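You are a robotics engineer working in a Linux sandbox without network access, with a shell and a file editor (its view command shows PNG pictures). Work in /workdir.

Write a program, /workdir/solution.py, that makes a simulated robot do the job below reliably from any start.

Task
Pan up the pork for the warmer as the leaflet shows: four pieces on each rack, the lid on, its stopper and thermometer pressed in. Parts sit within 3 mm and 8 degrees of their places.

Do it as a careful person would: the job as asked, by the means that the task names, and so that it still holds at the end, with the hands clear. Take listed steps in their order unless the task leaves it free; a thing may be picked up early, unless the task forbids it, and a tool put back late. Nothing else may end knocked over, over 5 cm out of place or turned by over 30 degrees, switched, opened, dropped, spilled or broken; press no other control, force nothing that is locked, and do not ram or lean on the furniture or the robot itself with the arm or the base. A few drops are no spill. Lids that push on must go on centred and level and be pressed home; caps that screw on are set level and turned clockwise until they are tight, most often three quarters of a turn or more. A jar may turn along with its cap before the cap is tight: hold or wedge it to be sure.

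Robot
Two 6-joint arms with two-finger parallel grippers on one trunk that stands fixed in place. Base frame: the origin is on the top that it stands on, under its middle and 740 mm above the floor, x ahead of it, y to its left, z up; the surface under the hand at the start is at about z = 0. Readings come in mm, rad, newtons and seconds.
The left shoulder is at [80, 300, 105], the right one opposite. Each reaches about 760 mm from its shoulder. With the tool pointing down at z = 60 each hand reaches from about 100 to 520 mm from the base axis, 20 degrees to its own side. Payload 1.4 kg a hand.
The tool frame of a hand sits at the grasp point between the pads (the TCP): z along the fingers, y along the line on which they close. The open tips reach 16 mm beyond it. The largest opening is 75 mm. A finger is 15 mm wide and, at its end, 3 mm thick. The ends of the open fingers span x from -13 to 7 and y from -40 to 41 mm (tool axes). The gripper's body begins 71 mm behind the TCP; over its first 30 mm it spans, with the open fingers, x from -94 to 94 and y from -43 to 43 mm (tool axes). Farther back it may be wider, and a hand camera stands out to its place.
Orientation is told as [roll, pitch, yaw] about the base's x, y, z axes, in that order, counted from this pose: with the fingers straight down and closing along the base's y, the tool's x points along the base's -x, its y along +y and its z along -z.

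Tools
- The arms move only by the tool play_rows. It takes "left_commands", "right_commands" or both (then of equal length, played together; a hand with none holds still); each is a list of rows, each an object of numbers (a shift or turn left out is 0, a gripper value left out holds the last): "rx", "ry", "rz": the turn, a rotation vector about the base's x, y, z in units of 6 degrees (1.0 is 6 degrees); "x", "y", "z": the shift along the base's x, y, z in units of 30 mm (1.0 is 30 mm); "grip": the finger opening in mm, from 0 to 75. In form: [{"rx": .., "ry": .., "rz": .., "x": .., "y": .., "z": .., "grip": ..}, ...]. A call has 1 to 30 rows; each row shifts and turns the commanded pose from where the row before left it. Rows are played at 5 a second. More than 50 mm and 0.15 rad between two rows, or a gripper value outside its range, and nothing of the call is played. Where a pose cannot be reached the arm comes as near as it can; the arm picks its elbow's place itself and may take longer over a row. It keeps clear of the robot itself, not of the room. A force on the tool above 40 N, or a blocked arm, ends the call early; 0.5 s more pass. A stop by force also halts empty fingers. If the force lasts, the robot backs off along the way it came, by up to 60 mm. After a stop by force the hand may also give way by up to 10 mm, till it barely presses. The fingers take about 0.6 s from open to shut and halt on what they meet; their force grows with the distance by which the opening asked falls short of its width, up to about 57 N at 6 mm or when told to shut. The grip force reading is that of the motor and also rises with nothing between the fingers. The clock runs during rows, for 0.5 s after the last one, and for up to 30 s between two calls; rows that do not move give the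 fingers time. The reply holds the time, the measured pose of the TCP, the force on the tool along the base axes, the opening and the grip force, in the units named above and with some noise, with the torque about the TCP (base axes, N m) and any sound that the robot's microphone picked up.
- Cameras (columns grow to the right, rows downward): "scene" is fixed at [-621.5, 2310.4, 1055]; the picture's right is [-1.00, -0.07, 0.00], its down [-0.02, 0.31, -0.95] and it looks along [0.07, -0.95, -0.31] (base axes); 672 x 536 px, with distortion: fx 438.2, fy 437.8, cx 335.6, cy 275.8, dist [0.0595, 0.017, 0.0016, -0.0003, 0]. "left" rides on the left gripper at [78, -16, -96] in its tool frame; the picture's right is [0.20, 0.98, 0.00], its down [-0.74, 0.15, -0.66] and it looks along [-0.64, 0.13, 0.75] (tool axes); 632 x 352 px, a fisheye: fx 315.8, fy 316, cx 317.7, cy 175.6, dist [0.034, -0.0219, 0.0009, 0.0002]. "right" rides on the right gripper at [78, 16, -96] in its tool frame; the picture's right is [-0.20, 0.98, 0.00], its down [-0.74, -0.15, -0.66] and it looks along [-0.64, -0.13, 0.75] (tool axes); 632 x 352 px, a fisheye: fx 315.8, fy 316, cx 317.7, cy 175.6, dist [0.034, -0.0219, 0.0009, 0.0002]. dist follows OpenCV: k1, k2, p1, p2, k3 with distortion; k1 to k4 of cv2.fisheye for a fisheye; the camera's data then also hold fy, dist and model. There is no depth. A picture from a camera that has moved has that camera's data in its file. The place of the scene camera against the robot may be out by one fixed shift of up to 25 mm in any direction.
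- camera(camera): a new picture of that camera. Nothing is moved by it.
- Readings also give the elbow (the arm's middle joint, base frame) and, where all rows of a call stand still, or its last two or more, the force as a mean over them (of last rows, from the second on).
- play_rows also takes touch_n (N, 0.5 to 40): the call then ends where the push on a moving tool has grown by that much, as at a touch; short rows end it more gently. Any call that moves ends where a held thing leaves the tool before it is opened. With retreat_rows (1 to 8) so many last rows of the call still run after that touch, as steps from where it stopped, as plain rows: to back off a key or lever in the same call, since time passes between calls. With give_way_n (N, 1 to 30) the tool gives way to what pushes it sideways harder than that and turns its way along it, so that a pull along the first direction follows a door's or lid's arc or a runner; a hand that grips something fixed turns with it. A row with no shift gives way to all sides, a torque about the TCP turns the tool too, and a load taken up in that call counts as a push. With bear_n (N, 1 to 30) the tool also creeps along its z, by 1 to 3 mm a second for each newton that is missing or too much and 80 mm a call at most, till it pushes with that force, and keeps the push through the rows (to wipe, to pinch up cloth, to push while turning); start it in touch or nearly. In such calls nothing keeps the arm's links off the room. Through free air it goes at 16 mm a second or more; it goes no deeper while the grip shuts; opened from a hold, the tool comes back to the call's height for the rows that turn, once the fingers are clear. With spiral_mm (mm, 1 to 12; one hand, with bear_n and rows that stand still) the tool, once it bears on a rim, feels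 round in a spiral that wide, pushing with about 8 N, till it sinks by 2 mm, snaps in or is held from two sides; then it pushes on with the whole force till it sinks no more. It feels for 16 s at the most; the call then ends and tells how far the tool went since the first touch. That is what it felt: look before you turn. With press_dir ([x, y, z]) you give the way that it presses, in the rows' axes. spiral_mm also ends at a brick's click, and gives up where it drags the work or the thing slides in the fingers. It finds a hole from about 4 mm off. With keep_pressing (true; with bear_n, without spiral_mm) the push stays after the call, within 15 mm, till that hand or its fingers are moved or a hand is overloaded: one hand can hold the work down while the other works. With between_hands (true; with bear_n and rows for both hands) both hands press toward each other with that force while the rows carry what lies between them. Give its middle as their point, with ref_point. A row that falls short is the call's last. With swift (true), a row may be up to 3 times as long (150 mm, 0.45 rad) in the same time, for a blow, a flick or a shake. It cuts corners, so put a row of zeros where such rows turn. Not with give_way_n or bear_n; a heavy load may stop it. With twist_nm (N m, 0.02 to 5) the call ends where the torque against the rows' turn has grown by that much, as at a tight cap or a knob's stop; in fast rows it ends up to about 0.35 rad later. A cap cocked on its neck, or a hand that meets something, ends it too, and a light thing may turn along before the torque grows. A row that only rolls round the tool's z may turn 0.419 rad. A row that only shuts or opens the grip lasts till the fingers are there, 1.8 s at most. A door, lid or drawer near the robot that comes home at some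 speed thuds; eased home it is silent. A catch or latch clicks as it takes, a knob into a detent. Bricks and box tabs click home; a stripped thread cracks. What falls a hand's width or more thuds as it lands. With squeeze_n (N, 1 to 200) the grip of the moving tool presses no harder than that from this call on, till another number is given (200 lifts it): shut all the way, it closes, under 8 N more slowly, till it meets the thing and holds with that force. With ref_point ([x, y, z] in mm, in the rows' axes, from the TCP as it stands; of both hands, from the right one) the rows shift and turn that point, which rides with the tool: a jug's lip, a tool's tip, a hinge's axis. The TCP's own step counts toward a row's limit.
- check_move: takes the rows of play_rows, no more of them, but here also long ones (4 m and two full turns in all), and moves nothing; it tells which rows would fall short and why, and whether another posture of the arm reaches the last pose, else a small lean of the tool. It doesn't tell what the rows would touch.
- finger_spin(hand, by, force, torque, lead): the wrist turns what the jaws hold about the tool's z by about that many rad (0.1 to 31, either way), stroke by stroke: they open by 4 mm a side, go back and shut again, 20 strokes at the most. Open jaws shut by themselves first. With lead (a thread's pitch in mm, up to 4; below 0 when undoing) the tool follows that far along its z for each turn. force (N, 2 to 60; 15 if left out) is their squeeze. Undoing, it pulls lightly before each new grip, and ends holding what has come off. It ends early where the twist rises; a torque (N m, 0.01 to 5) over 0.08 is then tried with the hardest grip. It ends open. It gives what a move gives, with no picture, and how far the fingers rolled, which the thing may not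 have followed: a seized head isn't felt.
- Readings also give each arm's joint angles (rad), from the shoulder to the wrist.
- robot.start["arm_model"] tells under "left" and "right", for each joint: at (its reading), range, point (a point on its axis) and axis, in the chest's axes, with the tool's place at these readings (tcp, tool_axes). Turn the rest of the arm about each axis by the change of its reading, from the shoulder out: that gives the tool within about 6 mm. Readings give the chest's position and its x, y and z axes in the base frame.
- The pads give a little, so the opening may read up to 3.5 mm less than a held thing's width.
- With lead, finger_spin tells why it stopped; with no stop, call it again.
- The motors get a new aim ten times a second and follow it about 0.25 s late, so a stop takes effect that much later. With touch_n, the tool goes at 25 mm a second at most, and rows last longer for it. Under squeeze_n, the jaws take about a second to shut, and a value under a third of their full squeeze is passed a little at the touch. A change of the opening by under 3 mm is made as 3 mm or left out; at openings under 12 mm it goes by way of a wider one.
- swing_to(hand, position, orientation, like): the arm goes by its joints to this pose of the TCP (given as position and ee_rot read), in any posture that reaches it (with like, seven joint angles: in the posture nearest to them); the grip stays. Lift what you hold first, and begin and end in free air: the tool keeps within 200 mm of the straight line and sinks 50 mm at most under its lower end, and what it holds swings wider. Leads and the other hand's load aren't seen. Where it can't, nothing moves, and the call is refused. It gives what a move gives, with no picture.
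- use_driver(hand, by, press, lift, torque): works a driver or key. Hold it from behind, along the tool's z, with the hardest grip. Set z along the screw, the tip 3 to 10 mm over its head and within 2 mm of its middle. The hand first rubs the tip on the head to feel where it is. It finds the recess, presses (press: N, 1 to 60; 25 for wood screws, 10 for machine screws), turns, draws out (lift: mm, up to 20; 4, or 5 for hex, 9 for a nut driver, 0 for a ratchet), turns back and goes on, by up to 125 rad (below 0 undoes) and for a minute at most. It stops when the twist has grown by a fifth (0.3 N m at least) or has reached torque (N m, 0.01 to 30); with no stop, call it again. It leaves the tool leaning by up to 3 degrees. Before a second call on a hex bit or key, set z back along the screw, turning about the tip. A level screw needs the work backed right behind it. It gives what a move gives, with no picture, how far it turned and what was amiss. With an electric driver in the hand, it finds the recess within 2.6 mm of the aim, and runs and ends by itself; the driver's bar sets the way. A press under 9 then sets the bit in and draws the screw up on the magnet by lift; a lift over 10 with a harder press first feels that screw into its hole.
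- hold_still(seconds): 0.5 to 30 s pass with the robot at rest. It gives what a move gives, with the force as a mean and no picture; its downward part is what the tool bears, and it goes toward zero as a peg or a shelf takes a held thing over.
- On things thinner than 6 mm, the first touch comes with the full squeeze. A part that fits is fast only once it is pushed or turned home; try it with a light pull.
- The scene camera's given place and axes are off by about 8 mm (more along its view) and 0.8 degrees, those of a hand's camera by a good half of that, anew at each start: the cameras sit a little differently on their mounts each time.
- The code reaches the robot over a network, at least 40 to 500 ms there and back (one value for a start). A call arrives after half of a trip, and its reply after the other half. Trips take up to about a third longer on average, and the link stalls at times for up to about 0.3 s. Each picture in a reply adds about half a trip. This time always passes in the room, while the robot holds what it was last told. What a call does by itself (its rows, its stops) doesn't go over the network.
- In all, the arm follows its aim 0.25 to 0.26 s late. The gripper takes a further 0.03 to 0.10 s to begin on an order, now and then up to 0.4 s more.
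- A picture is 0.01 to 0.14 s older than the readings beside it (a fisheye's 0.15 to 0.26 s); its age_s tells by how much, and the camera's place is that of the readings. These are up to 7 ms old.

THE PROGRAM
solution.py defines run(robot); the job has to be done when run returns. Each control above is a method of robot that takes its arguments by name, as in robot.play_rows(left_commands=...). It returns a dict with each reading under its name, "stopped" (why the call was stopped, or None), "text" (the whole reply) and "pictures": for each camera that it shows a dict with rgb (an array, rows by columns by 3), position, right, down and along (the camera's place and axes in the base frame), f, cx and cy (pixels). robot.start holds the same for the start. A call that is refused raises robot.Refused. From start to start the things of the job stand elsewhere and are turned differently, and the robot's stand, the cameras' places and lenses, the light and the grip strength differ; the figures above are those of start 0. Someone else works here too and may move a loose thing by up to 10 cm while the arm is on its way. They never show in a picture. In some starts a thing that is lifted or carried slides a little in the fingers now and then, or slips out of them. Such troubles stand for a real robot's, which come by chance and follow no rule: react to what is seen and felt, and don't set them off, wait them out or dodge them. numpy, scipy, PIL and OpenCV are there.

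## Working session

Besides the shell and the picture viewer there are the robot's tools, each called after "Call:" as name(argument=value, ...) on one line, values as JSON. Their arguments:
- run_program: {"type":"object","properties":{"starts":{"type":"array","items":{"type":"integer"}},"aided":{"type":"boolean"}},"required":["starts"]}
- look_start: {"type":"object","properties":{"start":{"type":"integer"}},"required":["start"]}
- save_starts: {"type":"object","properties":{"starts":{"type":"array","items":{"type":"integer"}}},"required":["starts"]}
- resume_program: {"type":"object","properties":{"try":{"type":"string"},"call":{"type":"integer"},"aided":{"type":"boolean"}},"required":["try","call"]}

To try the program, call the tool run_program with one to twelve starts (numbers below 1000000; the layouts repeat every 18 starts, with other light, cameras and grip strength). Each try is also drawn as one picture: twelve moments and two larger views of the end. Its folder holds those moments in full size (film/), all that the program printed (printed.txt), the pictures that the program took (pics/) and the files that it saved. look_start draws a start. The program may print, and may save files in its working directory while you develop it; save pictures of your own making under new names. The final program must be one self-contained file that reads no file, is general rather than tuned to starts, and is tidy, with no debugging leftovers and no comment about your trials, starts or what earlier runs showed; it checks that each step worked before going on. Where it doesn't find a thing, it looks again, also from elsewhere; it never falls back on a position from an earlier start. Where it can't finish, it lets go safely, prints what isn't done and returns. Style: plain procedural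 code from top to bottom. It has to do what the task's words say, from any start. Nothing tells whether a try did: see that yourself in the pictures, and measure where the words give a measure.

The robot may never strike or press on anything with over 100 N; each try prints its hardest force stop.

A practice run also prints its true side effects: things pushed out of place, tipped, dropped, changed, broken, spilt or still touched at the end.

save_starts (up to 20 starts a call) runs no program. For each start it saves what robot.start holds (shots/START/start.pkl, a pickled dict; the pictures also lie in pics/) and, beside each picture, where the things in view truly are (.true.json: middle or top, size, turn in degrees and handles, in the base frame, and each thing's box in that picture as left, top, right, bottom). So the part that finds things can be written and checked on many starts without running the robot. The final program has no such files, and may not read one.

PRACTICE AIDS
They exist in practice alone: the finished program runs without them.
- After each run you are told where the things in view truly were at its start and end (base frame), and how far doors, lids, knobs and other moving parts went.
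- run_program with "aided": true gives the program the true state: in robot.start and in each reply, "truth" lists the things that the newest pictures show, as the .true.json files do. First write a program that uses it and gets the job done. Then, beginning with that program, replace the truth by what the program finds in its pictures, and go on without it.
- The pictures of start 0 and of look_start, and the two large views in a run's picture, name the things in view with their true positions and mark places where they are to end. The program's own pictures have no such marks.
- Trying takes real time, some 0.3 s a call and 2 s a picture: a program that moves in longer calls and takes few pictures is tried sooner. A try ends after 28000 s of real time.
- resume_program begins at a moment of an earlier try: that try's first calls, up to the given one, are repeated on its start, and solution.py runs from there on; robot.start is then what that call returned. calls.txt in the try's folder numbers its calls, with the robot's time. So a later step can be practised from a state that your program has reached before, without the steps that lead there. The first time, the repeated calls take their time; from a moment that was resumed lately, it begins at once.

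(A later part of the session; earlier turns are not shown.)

```bash
cd /workdir; cat -n src/j_plan.py
```

```text
     1	# ------------------------------------------------------------------ grasps and plans
     2	
     3	BACKED_OFF = shift(15, 0, -65)
     4	FIRST_LIFT, MOST_SAG = 45.0, 41.0
     5	NO_PLAN = Record(cost=np.inf)
     6	PARKED_ARM = np.array([slab(125, 125, 125, 0, 350)])
     7	
     8	
     9	def grasp_family(points, tip_depth, jaws, pitches, tilts=(0, 1, 1), yaws=(0,), leeway=0, frame=shift()):
    10	    """Grasps round each (x, z, cost) point in a frame of a thing, which the finger tips pass by tip_depth.
    11	
    12	    jaws are the openings before and in the grip.  The hand pitches about the line on which it closes and
    13	    tilts across it; both are given in degrees as the largest angle, the step, and the angle that counts as
    14	    one unit of cost.  Gaps may be leeway mm tighter than usual.
    15	    """
    16	    poses, costs = [], []
    17	    pitch_range, tilt_range = (np.arange(-most, most + 1, step) for most, step, _ in (pitches, tilts))
    18	    for (x, z, cost), yaw, pitch, tilt in product(points, yaws, pitch_range, tilt_range):
    19	        beyond = np.clip((tip_depth - 6 * abs(np.sin(pitch * DEG))) / np.cos(pitch * DEG), 3.5, 14)
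    20	        attitude = turn(2, yaw * DEG) @ turn(0, tilt * DEG) @ turn(1, pitch * DEG) @ FINGERS_DOWN
    21	        poses.append(frame @ shift(x, 0, z) @ attitude @ shift(z=beyond - 16))
    22	        costs.append(cost + (pitch / pitches[2]) ** 2 + abs(tilt) / tilts[2])
    23	    return Record(poses=np.array(poses), costs=np.array(costs), opening=jaws[0], width=jaws[1], leeway=leeway)
    24	
    25	
    26	def tab_grasps(deck):
    27	    return (grasp_family([(0, deck + 22, 0)], 12, (36, 4), (48, 4, 40), yaws=[90]),
    28	            grasp_family([(0, deck + 24, 10)], 10, (24, 4), (56, 2, 40), (6, 6, 3), yaws=[90], leeway=3))
    29	
    30	
    31	def set_handling(kind, *families, alike=2, squeeze=200, sway=12 * DEG, engages=8, press=0, accuracy=1.4,
    32	                 relay_cost=2.5, laid=None):
    33	    """How a kind is held, the usual grasps first; it is alike in so many headings and may sway so far on the way.
    34	
    35	    It meets its place from the height engages, is pressed in with press newtons and has to sit within accuracy.
    36	    Putting it down on the way costs relay_cost; it is then let go at one of the tilts laid.
    37	    """
    38	    vars(kind).update(families=families, turns=turn(2, np.arange(alike) * 2 * np.pi / alike), squeeze=squeeze,
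    39	                      sway=sway, engages=engages, press=press, accuracy=accuracy, relay_cost=relay_cost,
    40	                      laid=[tipped(kind.bodies, degrees) for degrees in laid] if laid else [shift()])
    41	
    42	
    43	set_handling(PORK, grasp_family([(0, 20, 0)], 10.5, (56, 42), (50, 10, 40), (10, 10, 8)),
    44	             grasp_family([(0, 20, 4), (0, 26, 4.5), (0, 30, 6), (-15, 26, 6), (15, 26, 6)], 10.5, (50, 42),
    45	                          (50, 10, 40), (30, 10, 12)),
    46	             grasp_family([(0, 22, 12), (0, 26, 12)], 7, (49, 42), (40, 20, 40), (45, 15, 30), leeway=3),
    47	             squeeze=25, sway=np.pi)
    48	TIPPING = grasp_family([(0, PORK_AXIS, 0)], 7, (55, 42), (40, 10, 30), (24, 48, 60), leeway=1.5)
    49	TIPPING_ANGLE = 48 * DEG
    50	set_handling(LOW_RACK, *tab_grasps(LOW_DECK))
    51	set_handling(TALL_RACK, *tab_grasps(TALL_DECK))
    52	set_handling(LID, grasp_family([(0, HANDLE_Z, 0)], 14, (44, 12), (49, 7, 50), (49, 7, 60), yaws=[0, 180]),
    53	             grasp_family([(0, HANDLE_Z, 10)], 12, (32, 12), (52, 8, 50), (52, 8, 60), yaws=[0, 180], leeway=2),
    54	             alike=1, engages=14, accuracy=3.2)
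    55	set_handling(STOPPER, grasp_family([(0, 22, 0)], 7, (31, 16), (56, 4, 30)),
    56	             grasp_family([(0, 22, 4)], 6, (26, 16), (60, 4, 30), leeway=3),
    57	             grasp_family([(0, 22, 8)], 6, (31, 16), (120, 8, 60), leeway=2),
    58	             alike=36, sway=np.pi, engages=12, press=22, relay_cost=4, laid=(0, 62))
    59	set_handling(THERMOMETER, grasp_family([(0, 32, 0), (0, 35, 1)], 5, (58, 42), (56, 4, 40)),
    60	             grasp_family([(0, 32, 4)], 8, (58, 42), (56, 4, 40), (16, 8, 8)),
    61	             grasp_family([(0, 14, 6)], 5, (36, 12), (0, 1, 1), (30, 15, 5), yaws=[0, 180],
    62	                          frame=shift(z=33) @ turn(0, np.pi / 2)),
    63	             grasp_family([(0, 33, 10)], 6, (51, 42), (60, 4, 40), (8, 8, 8), leeway=3),
    64	             grasp_family([(0, 30, 14)], 5, (54, 42), (144, 3, 90), leeway=2),
    65	             alike=36, sway=np.pi, engages=25, press=18, relay_cost=8, laid=(56, 81))
    66	
    67	
    68	def pose_of(place):
    69	    return place.parent.pose @ place.offset if place.parent else place.offset
    70	
    71	
    72	def stroke_costs(arm, strokes, around, opening, wanted, leeway):
    73	    """What tight joints and tight gaps make strokes of four tool poses cost; infinite where they can't be made."""
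    74	    costs = np.full(wanted.shape, np.inf)
    75	    joints = joints_for(arm, strokes[wanted])
    76	    room, gap = joint_room(joints).min(1), np.zeros(len(joints))
    77	    reached = room > 0.05 - leeway / 100
    78	    gap[reached] = clearance(arm, joints[reached].reshape(-1, 6), around, opening).reshape(-1, 4).min(1)
    79	    tightness = (4 * np.maximum(0.25 - room, 0) + 10 * np.maximum(0.65 - joints[..., 2].min(1), 0)
    80	                 + 0.15 * np.maximum(7 - gap, 0) + np.maximum(-gap, 0))
    81	    costs[wanted] = np.where(reached & (gap > 0.5 - leeway), tightness, np.inf)
    82	    return costs
    83	
    84	
    85	def stroke(pose, step):
    86	    return np.array([nudge(pose, share * step) for share in np.linspace(0, 1, 4)])
    87	
    88	
    89	def force_costs(arm, tools, push, opening):
    90	    """What a push, or a pull if negative, costs: the more the wrist yields the more, and much if it can't be commanded."""
    91	    joints = joints_for(arm, tools)
    92	    aims = braced(arm, joints, push + weight(arm))
    93	    here, there = (links(arm.hand, angles)[..., 6, :3, 3] for angles in (joints, aims))
    94	    possible = can_be_commanded(arm, aims, opening) & (there[..., 2] - here[..., 2] < MOST_SAG)
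    95	    return 3 * length(aims - joints) + 5 * ~possible
    96	
    97	
    98	def ways_up(arm, kind, pose, around, rise):
    99	    """The strokes by which a thing may leave a pose, each with its cost and the cheapest first.
   100	
   101	    With a rise it must go straight up by so much, and may tip a little where the wrist can't keep it level.
   102	    Without, it may go aslant, toward the arm or out from under something.
   103	    """
   104	    inward, across = unit(np.array([(mount(arm.hand) - pose)[:3, 3], pose[:3, 1]]) * [1, 1, 0])
   105	    if rise:
   106	        return [(tip / 4, stroke(pose, np.r_[rise * (1 + tip / 60) * UP, tip * DEG * np.cross(UP, inward)])) for tip in (0, 7, 12)]
   107	    ways, points = [], hull(kind)
   108	    for slant in (np.zeros(3), 0.4 * inward, 0.9 * inward, 0.5 * across, -0.5 * across):
   109	        poses = stroke(pose, np.r_[FIRST_LIFT * (UP + slant), 0, 0, 0])
   110	        gap = distance_to(around, carry(poses[1:], points), 4).min()
   111	        if gap > 3 or not slant.any():
   112	            ways.append((length(slant) + np.clip(1 - gap, 0, 2), poses))
   113	    return sorted(ways, key=lambda way: way[0])
   114	
   115	
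   116	def access(world, arm, thing, pose, family, place=None, useful=True):
   117	    """Per useful grasp, the best way to take a thing that has this pose, or to set it down there if that is a place."""
   118	    kind, around = thing.kind, obstacles(world, thing) + [(mount(other_arm(world, arm).hand), PARKED_ARM)]
   119	    turns, grasps, leeway = kind.turns, family.poses, family.leeway
   120	    tools = pose @ turns[:, None] @ grasps
   121	    balls = hand_balls(arm, family.opening)
   122	    fits = useful & (distance_to([(shift(), kind.slabs)], carry(grasps, balls[:, 1:4]), 20) > balls[:, 4] - 3 * leeway).all(1)
   123	    backing = tools[:, :, None] @ stroke(shift(), difference(BACKED_OFF, shift()))
   124	    costs = stroke_costs(arm, backing, around, family.opening, np.tile(fits, (len(turns), 1)), leeway)
   125	    reached, push = np.isfinite(costs), kind.press if place and place.parent and kind.press else -9.81 * kind.mass
   126	    costs[reached] += 2 * like_failures(arm, tools[reached]) + force_costs(arm, tools[reached], push, family.width)
   127	    lifts, lift_costs = np.zeros(costs.shape + (4, 4)), np.full(costs.shape, np.inf)
   128	    for cost, poses in ways_up(arm, kind, pose, around, place and place.rise):
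   129	        wanted, lift = np.isfinite(costs) & np.isinf(lift_costs), poses @ inverse(pose)
   130	        lifts[wanted] = lift[-1]
   131	        lift_costs[wanted] = cost + stroke_costs(arm, lift @ tools[:, :, None], around, family.width, wanted, leeway)[wanted]
   132	    best = (costs + lift_costs).argmin(0), np.arange(len(grasps))
   133	    return Record(family=family, costs=(costs + lift_costs)[best], turns=turns[best[0]], lifts=lifts[best],
   134	                  joints=np.nan_to_num(solve_joints(arm.hand, tools[best])))
   135	
   136	
   137	def transfer(arm, thing, place, taking, giving):
   138	    family = taking.family
   139	    costs = family.costs + taking.costs + giving.costs + np.sum((giving.joints - taking.joints)[:, 3:] ** 2, 1) / 12
   140	    best = costs.argmin()
   141	    return Record(arm=arm, thing=thing, place=place, cost=costs[best], lift=taking.lifts[best], family=family,
   142	                  grasp=taking.turns[best] @ family.poses[best], roll=0.0)
   143	
   144	
   145	def possible_grasps(ways):
   146	    return np.isfinite([way.costs for way in ways]).any(0)
   147	
   148	
   149	def is_possible(way):
   150	    return np.isfinite(way.costs).any()
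   151	
   152	
   153	def loose(world, kind):
   154	    return [thing for thing in world.things if thing.kind is kind and not thing.place and thing.pose is not None]
   155	
   156	
   157	def cheapest(plans):
   158	    return min(plans, key=lambda plan: plan.cost, default=NO_PLAN)
   159	
   160	
   161	def free_spots(world, thing):
   162	    """Places on the grate or the table where a thing would lie free, those between the arms first; some need room to roll."""
   163	    kind, around, points = thing.kind, obstacles(world, thing), hull(thing.kind)
   164	    grates = [inverse(grate.pose) for grate in loose(world, GRATE) if kind is PORK]
   165	    draws = world.random.uniform((90, -300, 0), (560, 620, 2 * np.pi), (3000, 3))
   166	    draws = draws[np.argsort(np.hypot(draws[:, 0] - 280, draws[:, 1]) * world.random.uniform(1, 3, len(draws)))]
   167	    for room, (x, y, yaw) in product((45, 30, 15) if suspected_roll(thing) or len(kind.rests) > 1 else (15,), draws):
   168	        pose = shift(x, y) @ turn(2, yaw) @ world.random.choice(kind.laid)
   169	        footprint = carry(pose, points)
   170	        on_grate = any(np.all(np.abs(carry(grate, footprint)[:, :2]) + room < (161, 143)) for grate in grates)
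   171	        on_table = np.all((footprint[:, :2] > world.table[0]) & (footprint[:, :2] < world.table[1]))
   172	        others = [solid for solid in around if solid is not TABLE and not (on_grate and solid[1] is GRATE.slabs)]
   173	        pose[2, 3] += GRATE_TOP * on_grate
   174	        if on_table and distance_to(others, carry(pose, points), room).min() > room:
   175	            yield Record(kind=kind, parent=None, offset=pose, rise=30)
   176	
   177	
   178	def relays(world, thing, places, family, roll=0.0):
   179	    """Plans that bring a thing to a free spot from which an arm can take it on to one of the places, and undo a roll."""
   180	    arms, plans = list(world.arms.values()), []
   181	    taking = {arm: access(world, arm, thing, thing.pose @ rolled(roll), family) for arm in arms}
   182	    if not any(map(is_possible, taking.values())):
   183	        return []
   184	    for later in thing.kind.families:
   185	        giving = {arm: [access(world, arm, thing, pose_of(place), later, place) for place in places] for arm in arms}
   186	        if any(possible_grasps(ways).any() for ways in giving.values()):
   187	            break
   188	    for spot in islice(free_spots(world, thing), 60):
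   189	        there = {arm: access(world, arm, thing, spot.offset, later, useful=possible_grasps(giving[arm])) for arm in arms}
   190	        onward = cheapest(transfer(arm, thing, place, there[arm], way) for arm in arms for place, way in zip(places, giving[arm]))
   191	        if np.isfinite(onward.cost):
   192	            there = {arm: access(world, arm, thing, spot.offset, family, spot, possible_grasps([taking[arm]])) for arm in arms}
   193	            plan = cheapest(transfer(arm, thing, spot, taking[arm], there[arm]) for arm in arms)
   194	            plan.cost = thing.kind.relay_cost + plan.cost / 3 + onward.cost + 0.5 * (spot.offset[2, 3] < GRATE_TOP)
   195	            plan.grasp, plan.roll = rolled(roll) @ plan.grasp, roll
   196	            plans += [plan] * int(np.isfinite(plan.cost))
   197	        if len(plans) == 10:
   198	            break
   199	    return plans
   200	
   201	
   202	def choose_transfer(world, things, places):
   203	    """The best way to get one of these things to one of these places, or to a spot on the way there."""
   204	    kind, plans = things[0].kind, []
   205	    for family in kind.families:
   206	        if cheapest(plans).cost < family.costs.min() + 2.5:
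   207	            break
   208	        effort = dict.fromkeys(things, np.inf)
   209	        for arm in world.arms.values():
   210	            taking = {thing: access(world, arm, thing, thing.pose, family) for thing in things}
   211	            effort = {thing: min(effort[thing], (family.costs + taking[thing].costs).min()) for thing in things}
   212	            for place in places:
   213	                giving = access(world, arm, things[0], pose_of(place), family, place, possible_grasps(taking.values()))
   214	                plans += [transfer(arm, thing, place, taking[thing], giving) for thing in things]
   215	        if cheapest(plans).cost > family.costs.min() + kind.relay_cost + 1:
   216	            plans += relays(world, min(things, key=effort.get), places, family)
   217	    return cheapest(plans)
   218	
   219	
   220	def clearing(world, thing):
   221	    """Plans that take the loose part which lies closest to a thing out of the way."""
   222	    points = carry(thing.pose, hull(thing.kind))
   223	    gaps = {(other, place): distance_to(solids([other]), points, 80).min() for step in world.steps for place in step[:1]
   224	            for other in loose(world, place.kind) if other is not thing and place.parent.pose is not None}
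   225	    return [plan for other, place in sorted(gaps, key=gaps.get)[:1] if gaps[other, place] < 80
   226	            for plan in relays(world, other, [place], other.kind.families[0])]
   227	
   228	
   229	def ways_forward(world, things, places):
   230	    """Plans toward getting one of these things to one of these places: for upright ones first, then for rolled ones."""
   231	    upright = [thing for thing in things if not suspected_roll(thing)]
   232	    for choice in filter(None, ([thing for thing in upright if thing.checked], [thing for thing in upright if not thing.checked])):
   233	        yield choose_transfer(world, choice, places)
   234	    doubtful = [thing for thing in things if suspected_roll(thing)]
   235	    for thing in doubtful:
   236	        yield cheapest(relays(world, thing, places, TIPPING, suspected_roll(thing) * TIPPING_ANGLE))
   237	    for family, thing in product(PORK.families, doubtful):
   238	        yield cheapest(relays(world, thing, places, family))
   239	
   240	
   241	def choose_lid_heading(world, seat):
   242	    """The lid fits either way round: take the way in which it and then its fittings are easiest to put on."""
   243	    places, costs = [seat] + [step[0] for step in world.steps if step[0].parent.kind is LID], []
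   244	    for offset in (seat.offset, seat.offset @ turn(2, np.pi)):
   245	        memory, seat.offset, total = remember(world), offset, 0.0
   246	        for place in places:
   247	            for thing in loose(world, place.kind):
   248	                total += min(choose_transfer(world, [thing], [place]).cost, 100)
   249	                thing.pose = pose_of(place)
   250	        recall(world, memory)
   251	        costs.append(total)
   252	    if costs[0] < costs[1]:
   253	        seat.offset = seat.offset @ turn(2, np.pi)
   254	
   255	
```

```bash
cd /workdir; cat -n src/k_handle.py; cat -n src/l_job.py
```

```text
     1	# ------------------------------------------------------------------ taking and setting down
     2	
     3	SET_DOWN = np.array([2.5, 2.5, 2.0, 1.5 * DEG, 1.5 * DEG, 3 * DEG])
     4	HOPS = [(0, 0)] + [(radius * np.cos(angle), radius * np.sin(angle)) for radius, count in ((1.8, 5), (3.3, 8))
     5	                   for angle in np.arange(count) * 6 * np.pi / count]
     6	
     7	
     8	def goal_of(thing, place):
     9	    """Of the poses that are right at a place, the one that heads most nearly as the thing does."""
    10	    goals = pose_of(place) @ thing.kind.turns
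    11	    return goals[np.argmax(goals[:, :3, 0] @ thing.pose[:3, 0])]
    12	
    13	
    14	def misfit(thing):
    15	    """How far a thing is from its place: sideways, in height and in angle."""
    16	    step = difference(thing.pose, goal_of(thing, thing.place))
    17	    return np.array([length(step[:2]), abs(step[2]), length(step[3:5] if thing.kind.period == 0 else step[3:])])
    18	
    19	
    20	def grasp(world, plan):
    21	    """Close the fingers on a thing and take up its weight; false if it did not lie as the plan had it.
    22	
    23	    A thing that shows from above but has twice not shown from the grasp is taken as it was measured from above.
    24	    """
    25	    arm, thing, planned = plan.arm, plan.thing, plan.thing.pose
    26	    kind, suspicion, arm.family = thing.kind, suspected_roll(thing), plan.family
    27	    make_room(world, arm)
    28	    travel(world, arm, joints_for(arm, planned @ plan.grasp @ BACKED_OFF), plan.family.opening)
    29	    loosen(world, thing, WANDER * 2)
    30	    has_to_show = thing.misses < 2
    31	    look(world, arm, thing if has_to_show else None)
    32	    thing.misses = thing.misses + 1 if has_to_show and not thing.seen else 0
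    33	    if thing.misses:
    34	        raise Setback(f"the {kind.name} is not seen before the hand")
    35	    change = difference(thing.pose @ plan.grasp, planned @ plan.grasp)
    36	    if not thing.checked or length(change[:3]) > 9 or length(change[3:]) > 10 * DEG:
    37	        return False
    38	    slide(world, arm, thing.pose @ plan.grasp @ shift(0, 0, -30))
    39	    slide(world, arm, thing.pose @ plan.grasp, 8, touch_n=20)
    40	    if is_exact(kind):
    41	        look(world, arm)
    42	    if not thing.checked or not settle(world, arm, thing.pose @ plan.grasp, 1.2):
    43	        raise Setback(f"the fingers did not get round the {kind.name}")
    44	    grip(world, arm, 0, kind.squeeze)
    45	    if not has_grip(arm):
    46	        raise Setback(f"the fingers closed to {arm.opening:.0f} mm on the {kind.name}")
    47	    if kind is PORK:
    48	        note_pinch(arm, thing)
    49	    if suspected_roll(thing) != suspicion:
    50	        grip(world, arm, plan.family.opening)
    51	        back_off(world, arm)
    52	        loosen(world, thing, SET_DOWN)
    53	        thing.checked = False
    54	        return False
    55	    miss = difference(inverse(tool_pose(arm)) @ thing.pose @ plan.grasp, np.eye(4))
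    56	    thing.grip = thing.first_grip = nudge(np.eye(4), miss * [1, 0, 1, 0, 1, 0]) @ inverse(plan.grasp) @ rolled(plan.roll)
    57	    move(world, thing, tool_pose(arm) @ thing.grip)
    58	    if kind is PORK and not note_mottle(world, arm, thing):
    59	        raise Setback("the pork is not seen between the fingers")
    60	    arm.held, thing.place, thing.handled = thing, None, True
    61	    take_weight(world, arm)
    62	    return True
    63	
    64	
    65	def way_in(world, arm, place):
    66	    """How the thing, as it is held, can come down onto a place."""
    67	    as_held = Record(poses=inverse(arm.held.grip)[None], opening=arm.family.opening, width=arm.family.width, leeway=4)
    68	    return access(world, arm, arm.held, pose_of(place), as_held, place)
    69	
    70	
    71	def pan_in_doubt(world):
    72	    """Whether the open pan has to be looked at again before anything more goes into it."""
    73	    return not world.pan.checked and not any(thing.kind is LID for thing in riders(world, world.pan))
    74	
    75	
    76	def bring(world, arm, place):
    77	    """Carry the held thing to above a place."""
    78	    thing, way = arm.held, way_in(world, arm, place)
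    79	    if not is_possible(way):
    80	        raise Setback(f"the {thing.kind.name} can't be set down as it is held")
    81	    travel(world, arm, joints_for(arm, way.lifts[0] @ pose_of(place) @ way.turns[0] @ inverse(thing.grip)))
    82	    look(world, arm)
    83	    if place.parent and pan_in_doubt(world):
    84	        raise Setback("the pan is not where it was")
    85	    settle(world, arm, way.lifts[0] @ goal_of(thing, place) @ inverse(thing.grip), 2.5)
    86	
    87	
    88	def tool_over(thing, place, x, y, height):
    89	    """The pose of the tool that holds a thing so far from its place."""
    90	    return shift(x, y, height) @ goal_of(thing, place) @ inverse(thing.grip)
    91	
    92	
    93	def find_hole(world, arm, place):
    94	    """Set the tip of the held thermometer down lightly at one point after another till it sinks into its hole."""
    95	    thing = arm.held
    96	    for x, y in HOPS:
    97	        settle(world, arm, tool_over(thing, place, x, y, thing.kind.engages))
    98	        step = slide(world, arm, tool_over(thing, place, x, y, 11), 5)
    99	        height = thing.pose[2, 3] - pose_of(place)[2, 3]
   100	        if height < 17:
   101	            return slide(world, arm, shift(z=5 - height) @ tool_pose(arm), 5)
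   102	        play(world, arm, [-step / 3] * 3)
   103	    raise Setback("the thermometer missed its hole")
   104	
   105	
   106	def lower(world, arm, place):
   107	    """Lower the held thing onto a place, or press it in; at a free spot it may land wherever it touches."""
   108	    thing, kind = arm.held, arm.held.kind
   109	    slide(world, arm, tool_over(thing, place, 0, 0, kind.engages), 10, touch_n=20)
   110	    look(world, arm)
   111	    if not settle(world, arm, tool_over(thing, place, 0, 0, kind.engages)):
   112	        if place.parent:
   113	            raise Setback(f"the {kind.name} meets something above its place")
   114	    elif kind.press and place.parent:
   115	        place.parent.checked = False
   116	        if kind is THERMOMETER:
   117	            find_hole(world, arm, place)
   118	        else:
   119	            slide(world, arm, tool_over(thing, place, 0, 0, 1), 5)
   120	        thing.snapped = press(world, arm, 1.5 * kind.press)
   121	    else:
   122	        slide(world, arm, tool_over(thing, place, 0, 0, 1), 5)
   123	        settle(world, arm, tool_over(thing, place, 0, 0, 1))
   124	
   125	
   126	def back_off(world, arm):
   127	    """Draw the hand back from its work, as far as the arm can."""
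   128	    tool = tool_pose(arm)
   129	    with suppress(Setback):
   130	        slide(world, arm, tool @ shift(0, 0, -25), 10)
   131	        slide(world, arm, tool @ BACKED_OFF)
   132	
   133	
   134	def release(world, arm, place):
   135	    """Let go of the held thing at a place, draw back and look at it."""
   136	    thing, arm.held = arm.held, None
   137	    forget(world, thing, lying_like(goal_of(thing, place), thing.pose), SET_DOWN)
   138	    if place.parent and thing.kind in (TALL_RACK, LID):
   139	        for other in world.things:
   140	            other.covered = other.place is not None and other not in riders(world, thing)
   141	    thing.place, thing.lay = place if place.parent else None, thing.pose[:3, 3]
   142	    grip(world, arm, arm.family.opening)
   143	    back_off(world, arm)
   144	    look(world, arm, thing)
   145	
   146	
   147	def still_holds(world, arm):
   148	    note(world, world.robot.hold_still(seconds=0.5))
   149	    return arm.held and has_grip(arm)
   150	
   151	
   152	def set_down(world, plan, close_by):
   153	    """Put the held thing at its place or, if that fails, at some free spot."""
   154	    arm, thing = plan.arm, plan.thing
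   155	    spots = (spot for spot in islice(free_spots(world, thing), 200) if is_possible(way_in(world, arm, spot)))
   156	    for place in chain([plan.place] * 2, islice(spots, 5)):
   157	        before = tool_pose(arm)
   158	        try:
   159	            if not close_by:
   160	                bring(world, arm, place)
   161	            lower(world, arm, place)
   162	        except Setback as setback:
   163	            print("setback:", setback)
   164	            close_by = False
   165	            if not still_holds(world, arm):
   166	                raise
   167	            if length((tool_pose(arm) - before)[:3, 3]) > 3:
   168	                arm.failures.append(tool_pose(arm))
   169	                with suppress(Setback):
   170	                    slide(world, arm, shift(z=30) @ tool_pose(arm))
   171	        else:
   172	            world.pan.checked &= place is plan.place
   173	            return release(world, arm, place)
   174	    raise Setback(f"no spot for the {thing.kind.name}")
   175	
   176	
   177	def carry_out(world, plan):
   178	    """Take a thing to a place; one that is nearly there is only lifted a little."""
   179	    arm, thing = plan.arm, plan.thing
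   180	    close_by = thing.place is plan.place and np.all(misfit(thing) < (10, 8, 12 * DEG))
   181	    if grasp(world, plan):
   182	        thing.corrections += close_by
   183	        if not close_by:
   184	            slide(world, arm, plan.lift @ tool_pose(arm), 12)
   185	        set_down(world, plan, close_by)
   186	        if plan.roll:
   187	            note_tipping(thing, plan.roll)
   188	        if plan.roll or not thing.seen:
   189	            inspect(world, thing)
   190	
   191	
   192	def touch_down(world, arm):
   193	    """Lower the hand until what it holds rests on something."""
   194	    with suppress(Setback):
   195	        while settle(world, arm, shift(z=-12) @ tool_pose(arm), 4):
   196	            pass
   197	
   198	
   199	def landed(world, thing):
   200	    """The level pose in which a thing comes to stand when it falls straight down."""
   201	    level, heights = lying_like(shift(), thing.pose), np.arange(0, max(thing.pose[2, 3], 0) + 10, 2.0)
   202	    gaps = distance_to(supports(world, thing), carry(level, hull(thing.kind))[:, None] + np.outer(heights, UP), 1).min(0)
   203	    return shift(z=np.max(heights * (gaps < 0.5))) @ level
   204	
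   205	
   206	def recover(world, plan):
   207	    """Let go after a setback, draw the hand back and find the thing again."""
   208	    arm, thing = plan.arm, plan.thing
   209	    arm.failures.append(tool_pose(arm))
   210	    if arm.held:
   211	        if still_holds(world, arm):
   212	            touch_down(world, arm)
   213	        elif thing.kind is PORK:
   214	            tumble(thing, 0.4)
   215	        arm.held = None
   216	        forget(world, thing, landed(world, thing), NEAR)
   217	    if thing.pose is not None:
   218	        with suppress(Setback):
   219	            grip(world, arm, plan.family.opening)
   220	        if distance_to(obstacles(world), tool_pose(arm)[None, :3, 3], 30)[0] < 30:
   221	            back_off(world, arm)
   222	        loosen(world, thing, SET_DOWN)
   223	        inspect(world, thing)
   224	
   225	
   226	def attempt(world, plan):
   227	    try:
   228	        carry_out(world, plan)
   229	    except Setback as setback:
   230	        print("setback:", setback)
   231	        recover(world, plan)
   232	
   233	
     1	# ------------------------------------------------------------------ the job
     2	
     3	LID_SEAT = 55.0
     4	SLOTS = (-104.7, -40.0, 40.0, 104.7)
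     5	MOST_SECONDS, MOST_ACTIONS = 2700, 200
     6	
     7	
     8	def steps_of_the_leaflet(world):
     9	    """The places to fill, step by step."""
    10	    pan, low_rack, tall_rack, lid = (next(thing for thing in world.things if thing.kind is kind)
    11	                                     for kind in (PAN, LOW_RACK, TALL_RACK, LID))
    12	
    13	    def place(kind, parent, offset, rise):
    14	        return Record(kind=kind, parent=parent, offset=offset, rise=rise)
    15	
    16	    def slots(rack, deck, rise):
    17	        return [place(PORK, rack, shift(x, 0, deck + 1.2) @ turn(2, np.pi / 2), rise) for x in SLOTS]
    18	
    19	    return [[place(LOW_RACK, pan, shift(z=PAN_FLOOR), 78)], slots(low_rack, LOW_DECK, 65),
    20	            [place(TALL_RACK, pan, shift(z=PAN_FLOOR), 78)], slots(tall_rack, TALL_DECK, 52),
    21	            [place(LID, pan, shift(z=LID_SEAT), 50)],
    22	            [place(STOPPER, lid, shift(-GROMMET_X, 0, GROMMET_Z - 7.9), 30)],
    23	            [place(THERMOMETER, lid, shift(GROMMET_X, 0, GROMMET_Z - 21.5), 40)]]
    24	
    25	
    26	def is_off(world, thing):
    27	    """Whether a placed thing should be taken again: not if it has snapped in, and less readily if it carries others."""
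    28	    if thing.kind.press:
    29	        return thing.checked and not thing.snapped and (thing.corrections < 2 or misfit(thing)[1] > 2)
    30	    allowed = np.array([thing.kind.accuracy, max(1.4 * thing.kind.accuracy, 3), 5 * DEG])
    31	    allowed *= 1.2 ** (thing.corrections + 2 * bool(riders(world, thing))) if thing.corrections < 4 else 3
    32	    return thing.checked and (np.any(misfit(thing) > allowed) or suspected_roll(thing) != 0)
    33	
    34	
    35	def advance(world, things, places):
    36	    """Take one step toward getting one of these things to one of these places; false if there is none."""
    37	    plan = next((plan for plan in ways_forward(world, things, places) if np.isfinite(plan.cost)), NO_PLAN)
    38	    unchecked = [thing for thing in things if not thing.checked]
    39	    if plan is NO_PLAN and unchecked:
    40	        inspect(world, unchecked[0])
    41	        return True
    42	    if plan is NO_PLAN:
    43	        plan = cheapest(plan for thing in things for plan in clearing(world, thing))
    44	    if plan is NO_PLAN:
    45	        return False
    46	    if plan.thing.checked:
    47	        attempt(world, plan)
    48	    else:
    49	        inspect(world, plan.thing)
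    50	    return True
    51	
    52	
    53	def work_on(world, places):
    54	    """Do the next thing toward having a thing at each place, inspected and not off; false if nothing can be done."""
    55	    kind, parent = places[0].kind, places[0].parent
    56	    placed = [thing for thing in world.things if thing.place in places]
    57	    empty = [place for place in places if place not in [thing.place for thing in placed]]
    58	    off, things = [thing for thing in placed if is_off(world, thing)], loose(world, kind)
    59	    if parent.pose is None or (empty and not things):
    60	        find_missing(world, tour(world, 0.1))
    61	    elif pan_in_doubt(world):
    62	        inspect(world, world.pan)
    63	    elif off:
    64	        return advance(world, off[:1], [off[0].place])
    65	    elif empty:
    66	        if kind is LID and things[0].checked:
    67	            choose_lid_heading(world, empty[0])
    68	        return advance(world, things, empty)
    69	    else:
    70	        inspect(world, next(thing for thing in placed if not thing.checked))
    71	    return True
    72	
    73	
    74	def open_steps(world):
    75	    """The steps that are not done; what is covered, and a rack that carries pork, is left as it is."""
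    76	    done = [thing.place for thing in world.things if thing.place and (
    77	        thing.covered or (thing.kind is not LID and riders(world, thing)) or (thing.checked and not is_off(world, thing)))]
    78	    return [places for places in world.steps if any(place not in done for place in places)]
    79	
    80	
    81	def assemble(world):
    82	    """Work on the first step that is not done, till all are or several searches for a plan have found none."""
    83	    vain_searches = 0
    84	    for _ in range(MOST_ACTIONS):
    85	        if not open_steps(world) or world.clock > MOST_SECONDS or vain_searches == 6:
    86	            return
    87	        try:
    88	            vain_searches = 0 if work_on(world, open_steps(world)[0]) else vain_searches + 1
    89	        except Setback as setback:
    90	            print("setback:", setback)
    91	
    92	
    93	def run(robot):
    94	    world = new_world(robot)
    95	    survey(world)
    96	    world.steps = steps_of_the_leaflet(world)
    97	    assemble(world)
    98	    for thing in riders(world, world.pan):
    99	        sideways, _, angle = misfit(thing)
   100	        print(f"{thing.kind.name} on the {thing.place.parent.kind.name}: off by {sideways:.1f} mm and {angle / DEG:.0f} degrees")
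   101	    for places in open_steps(world):
   102	        print(f"not done: {places[0].kind.name} on the {places[0].parent.kind.name}")
   103	    for arm in world.arms.values():
   104	        with suppress(Setback):
   105	            make_room(world, arm)
   106	
   107	
```

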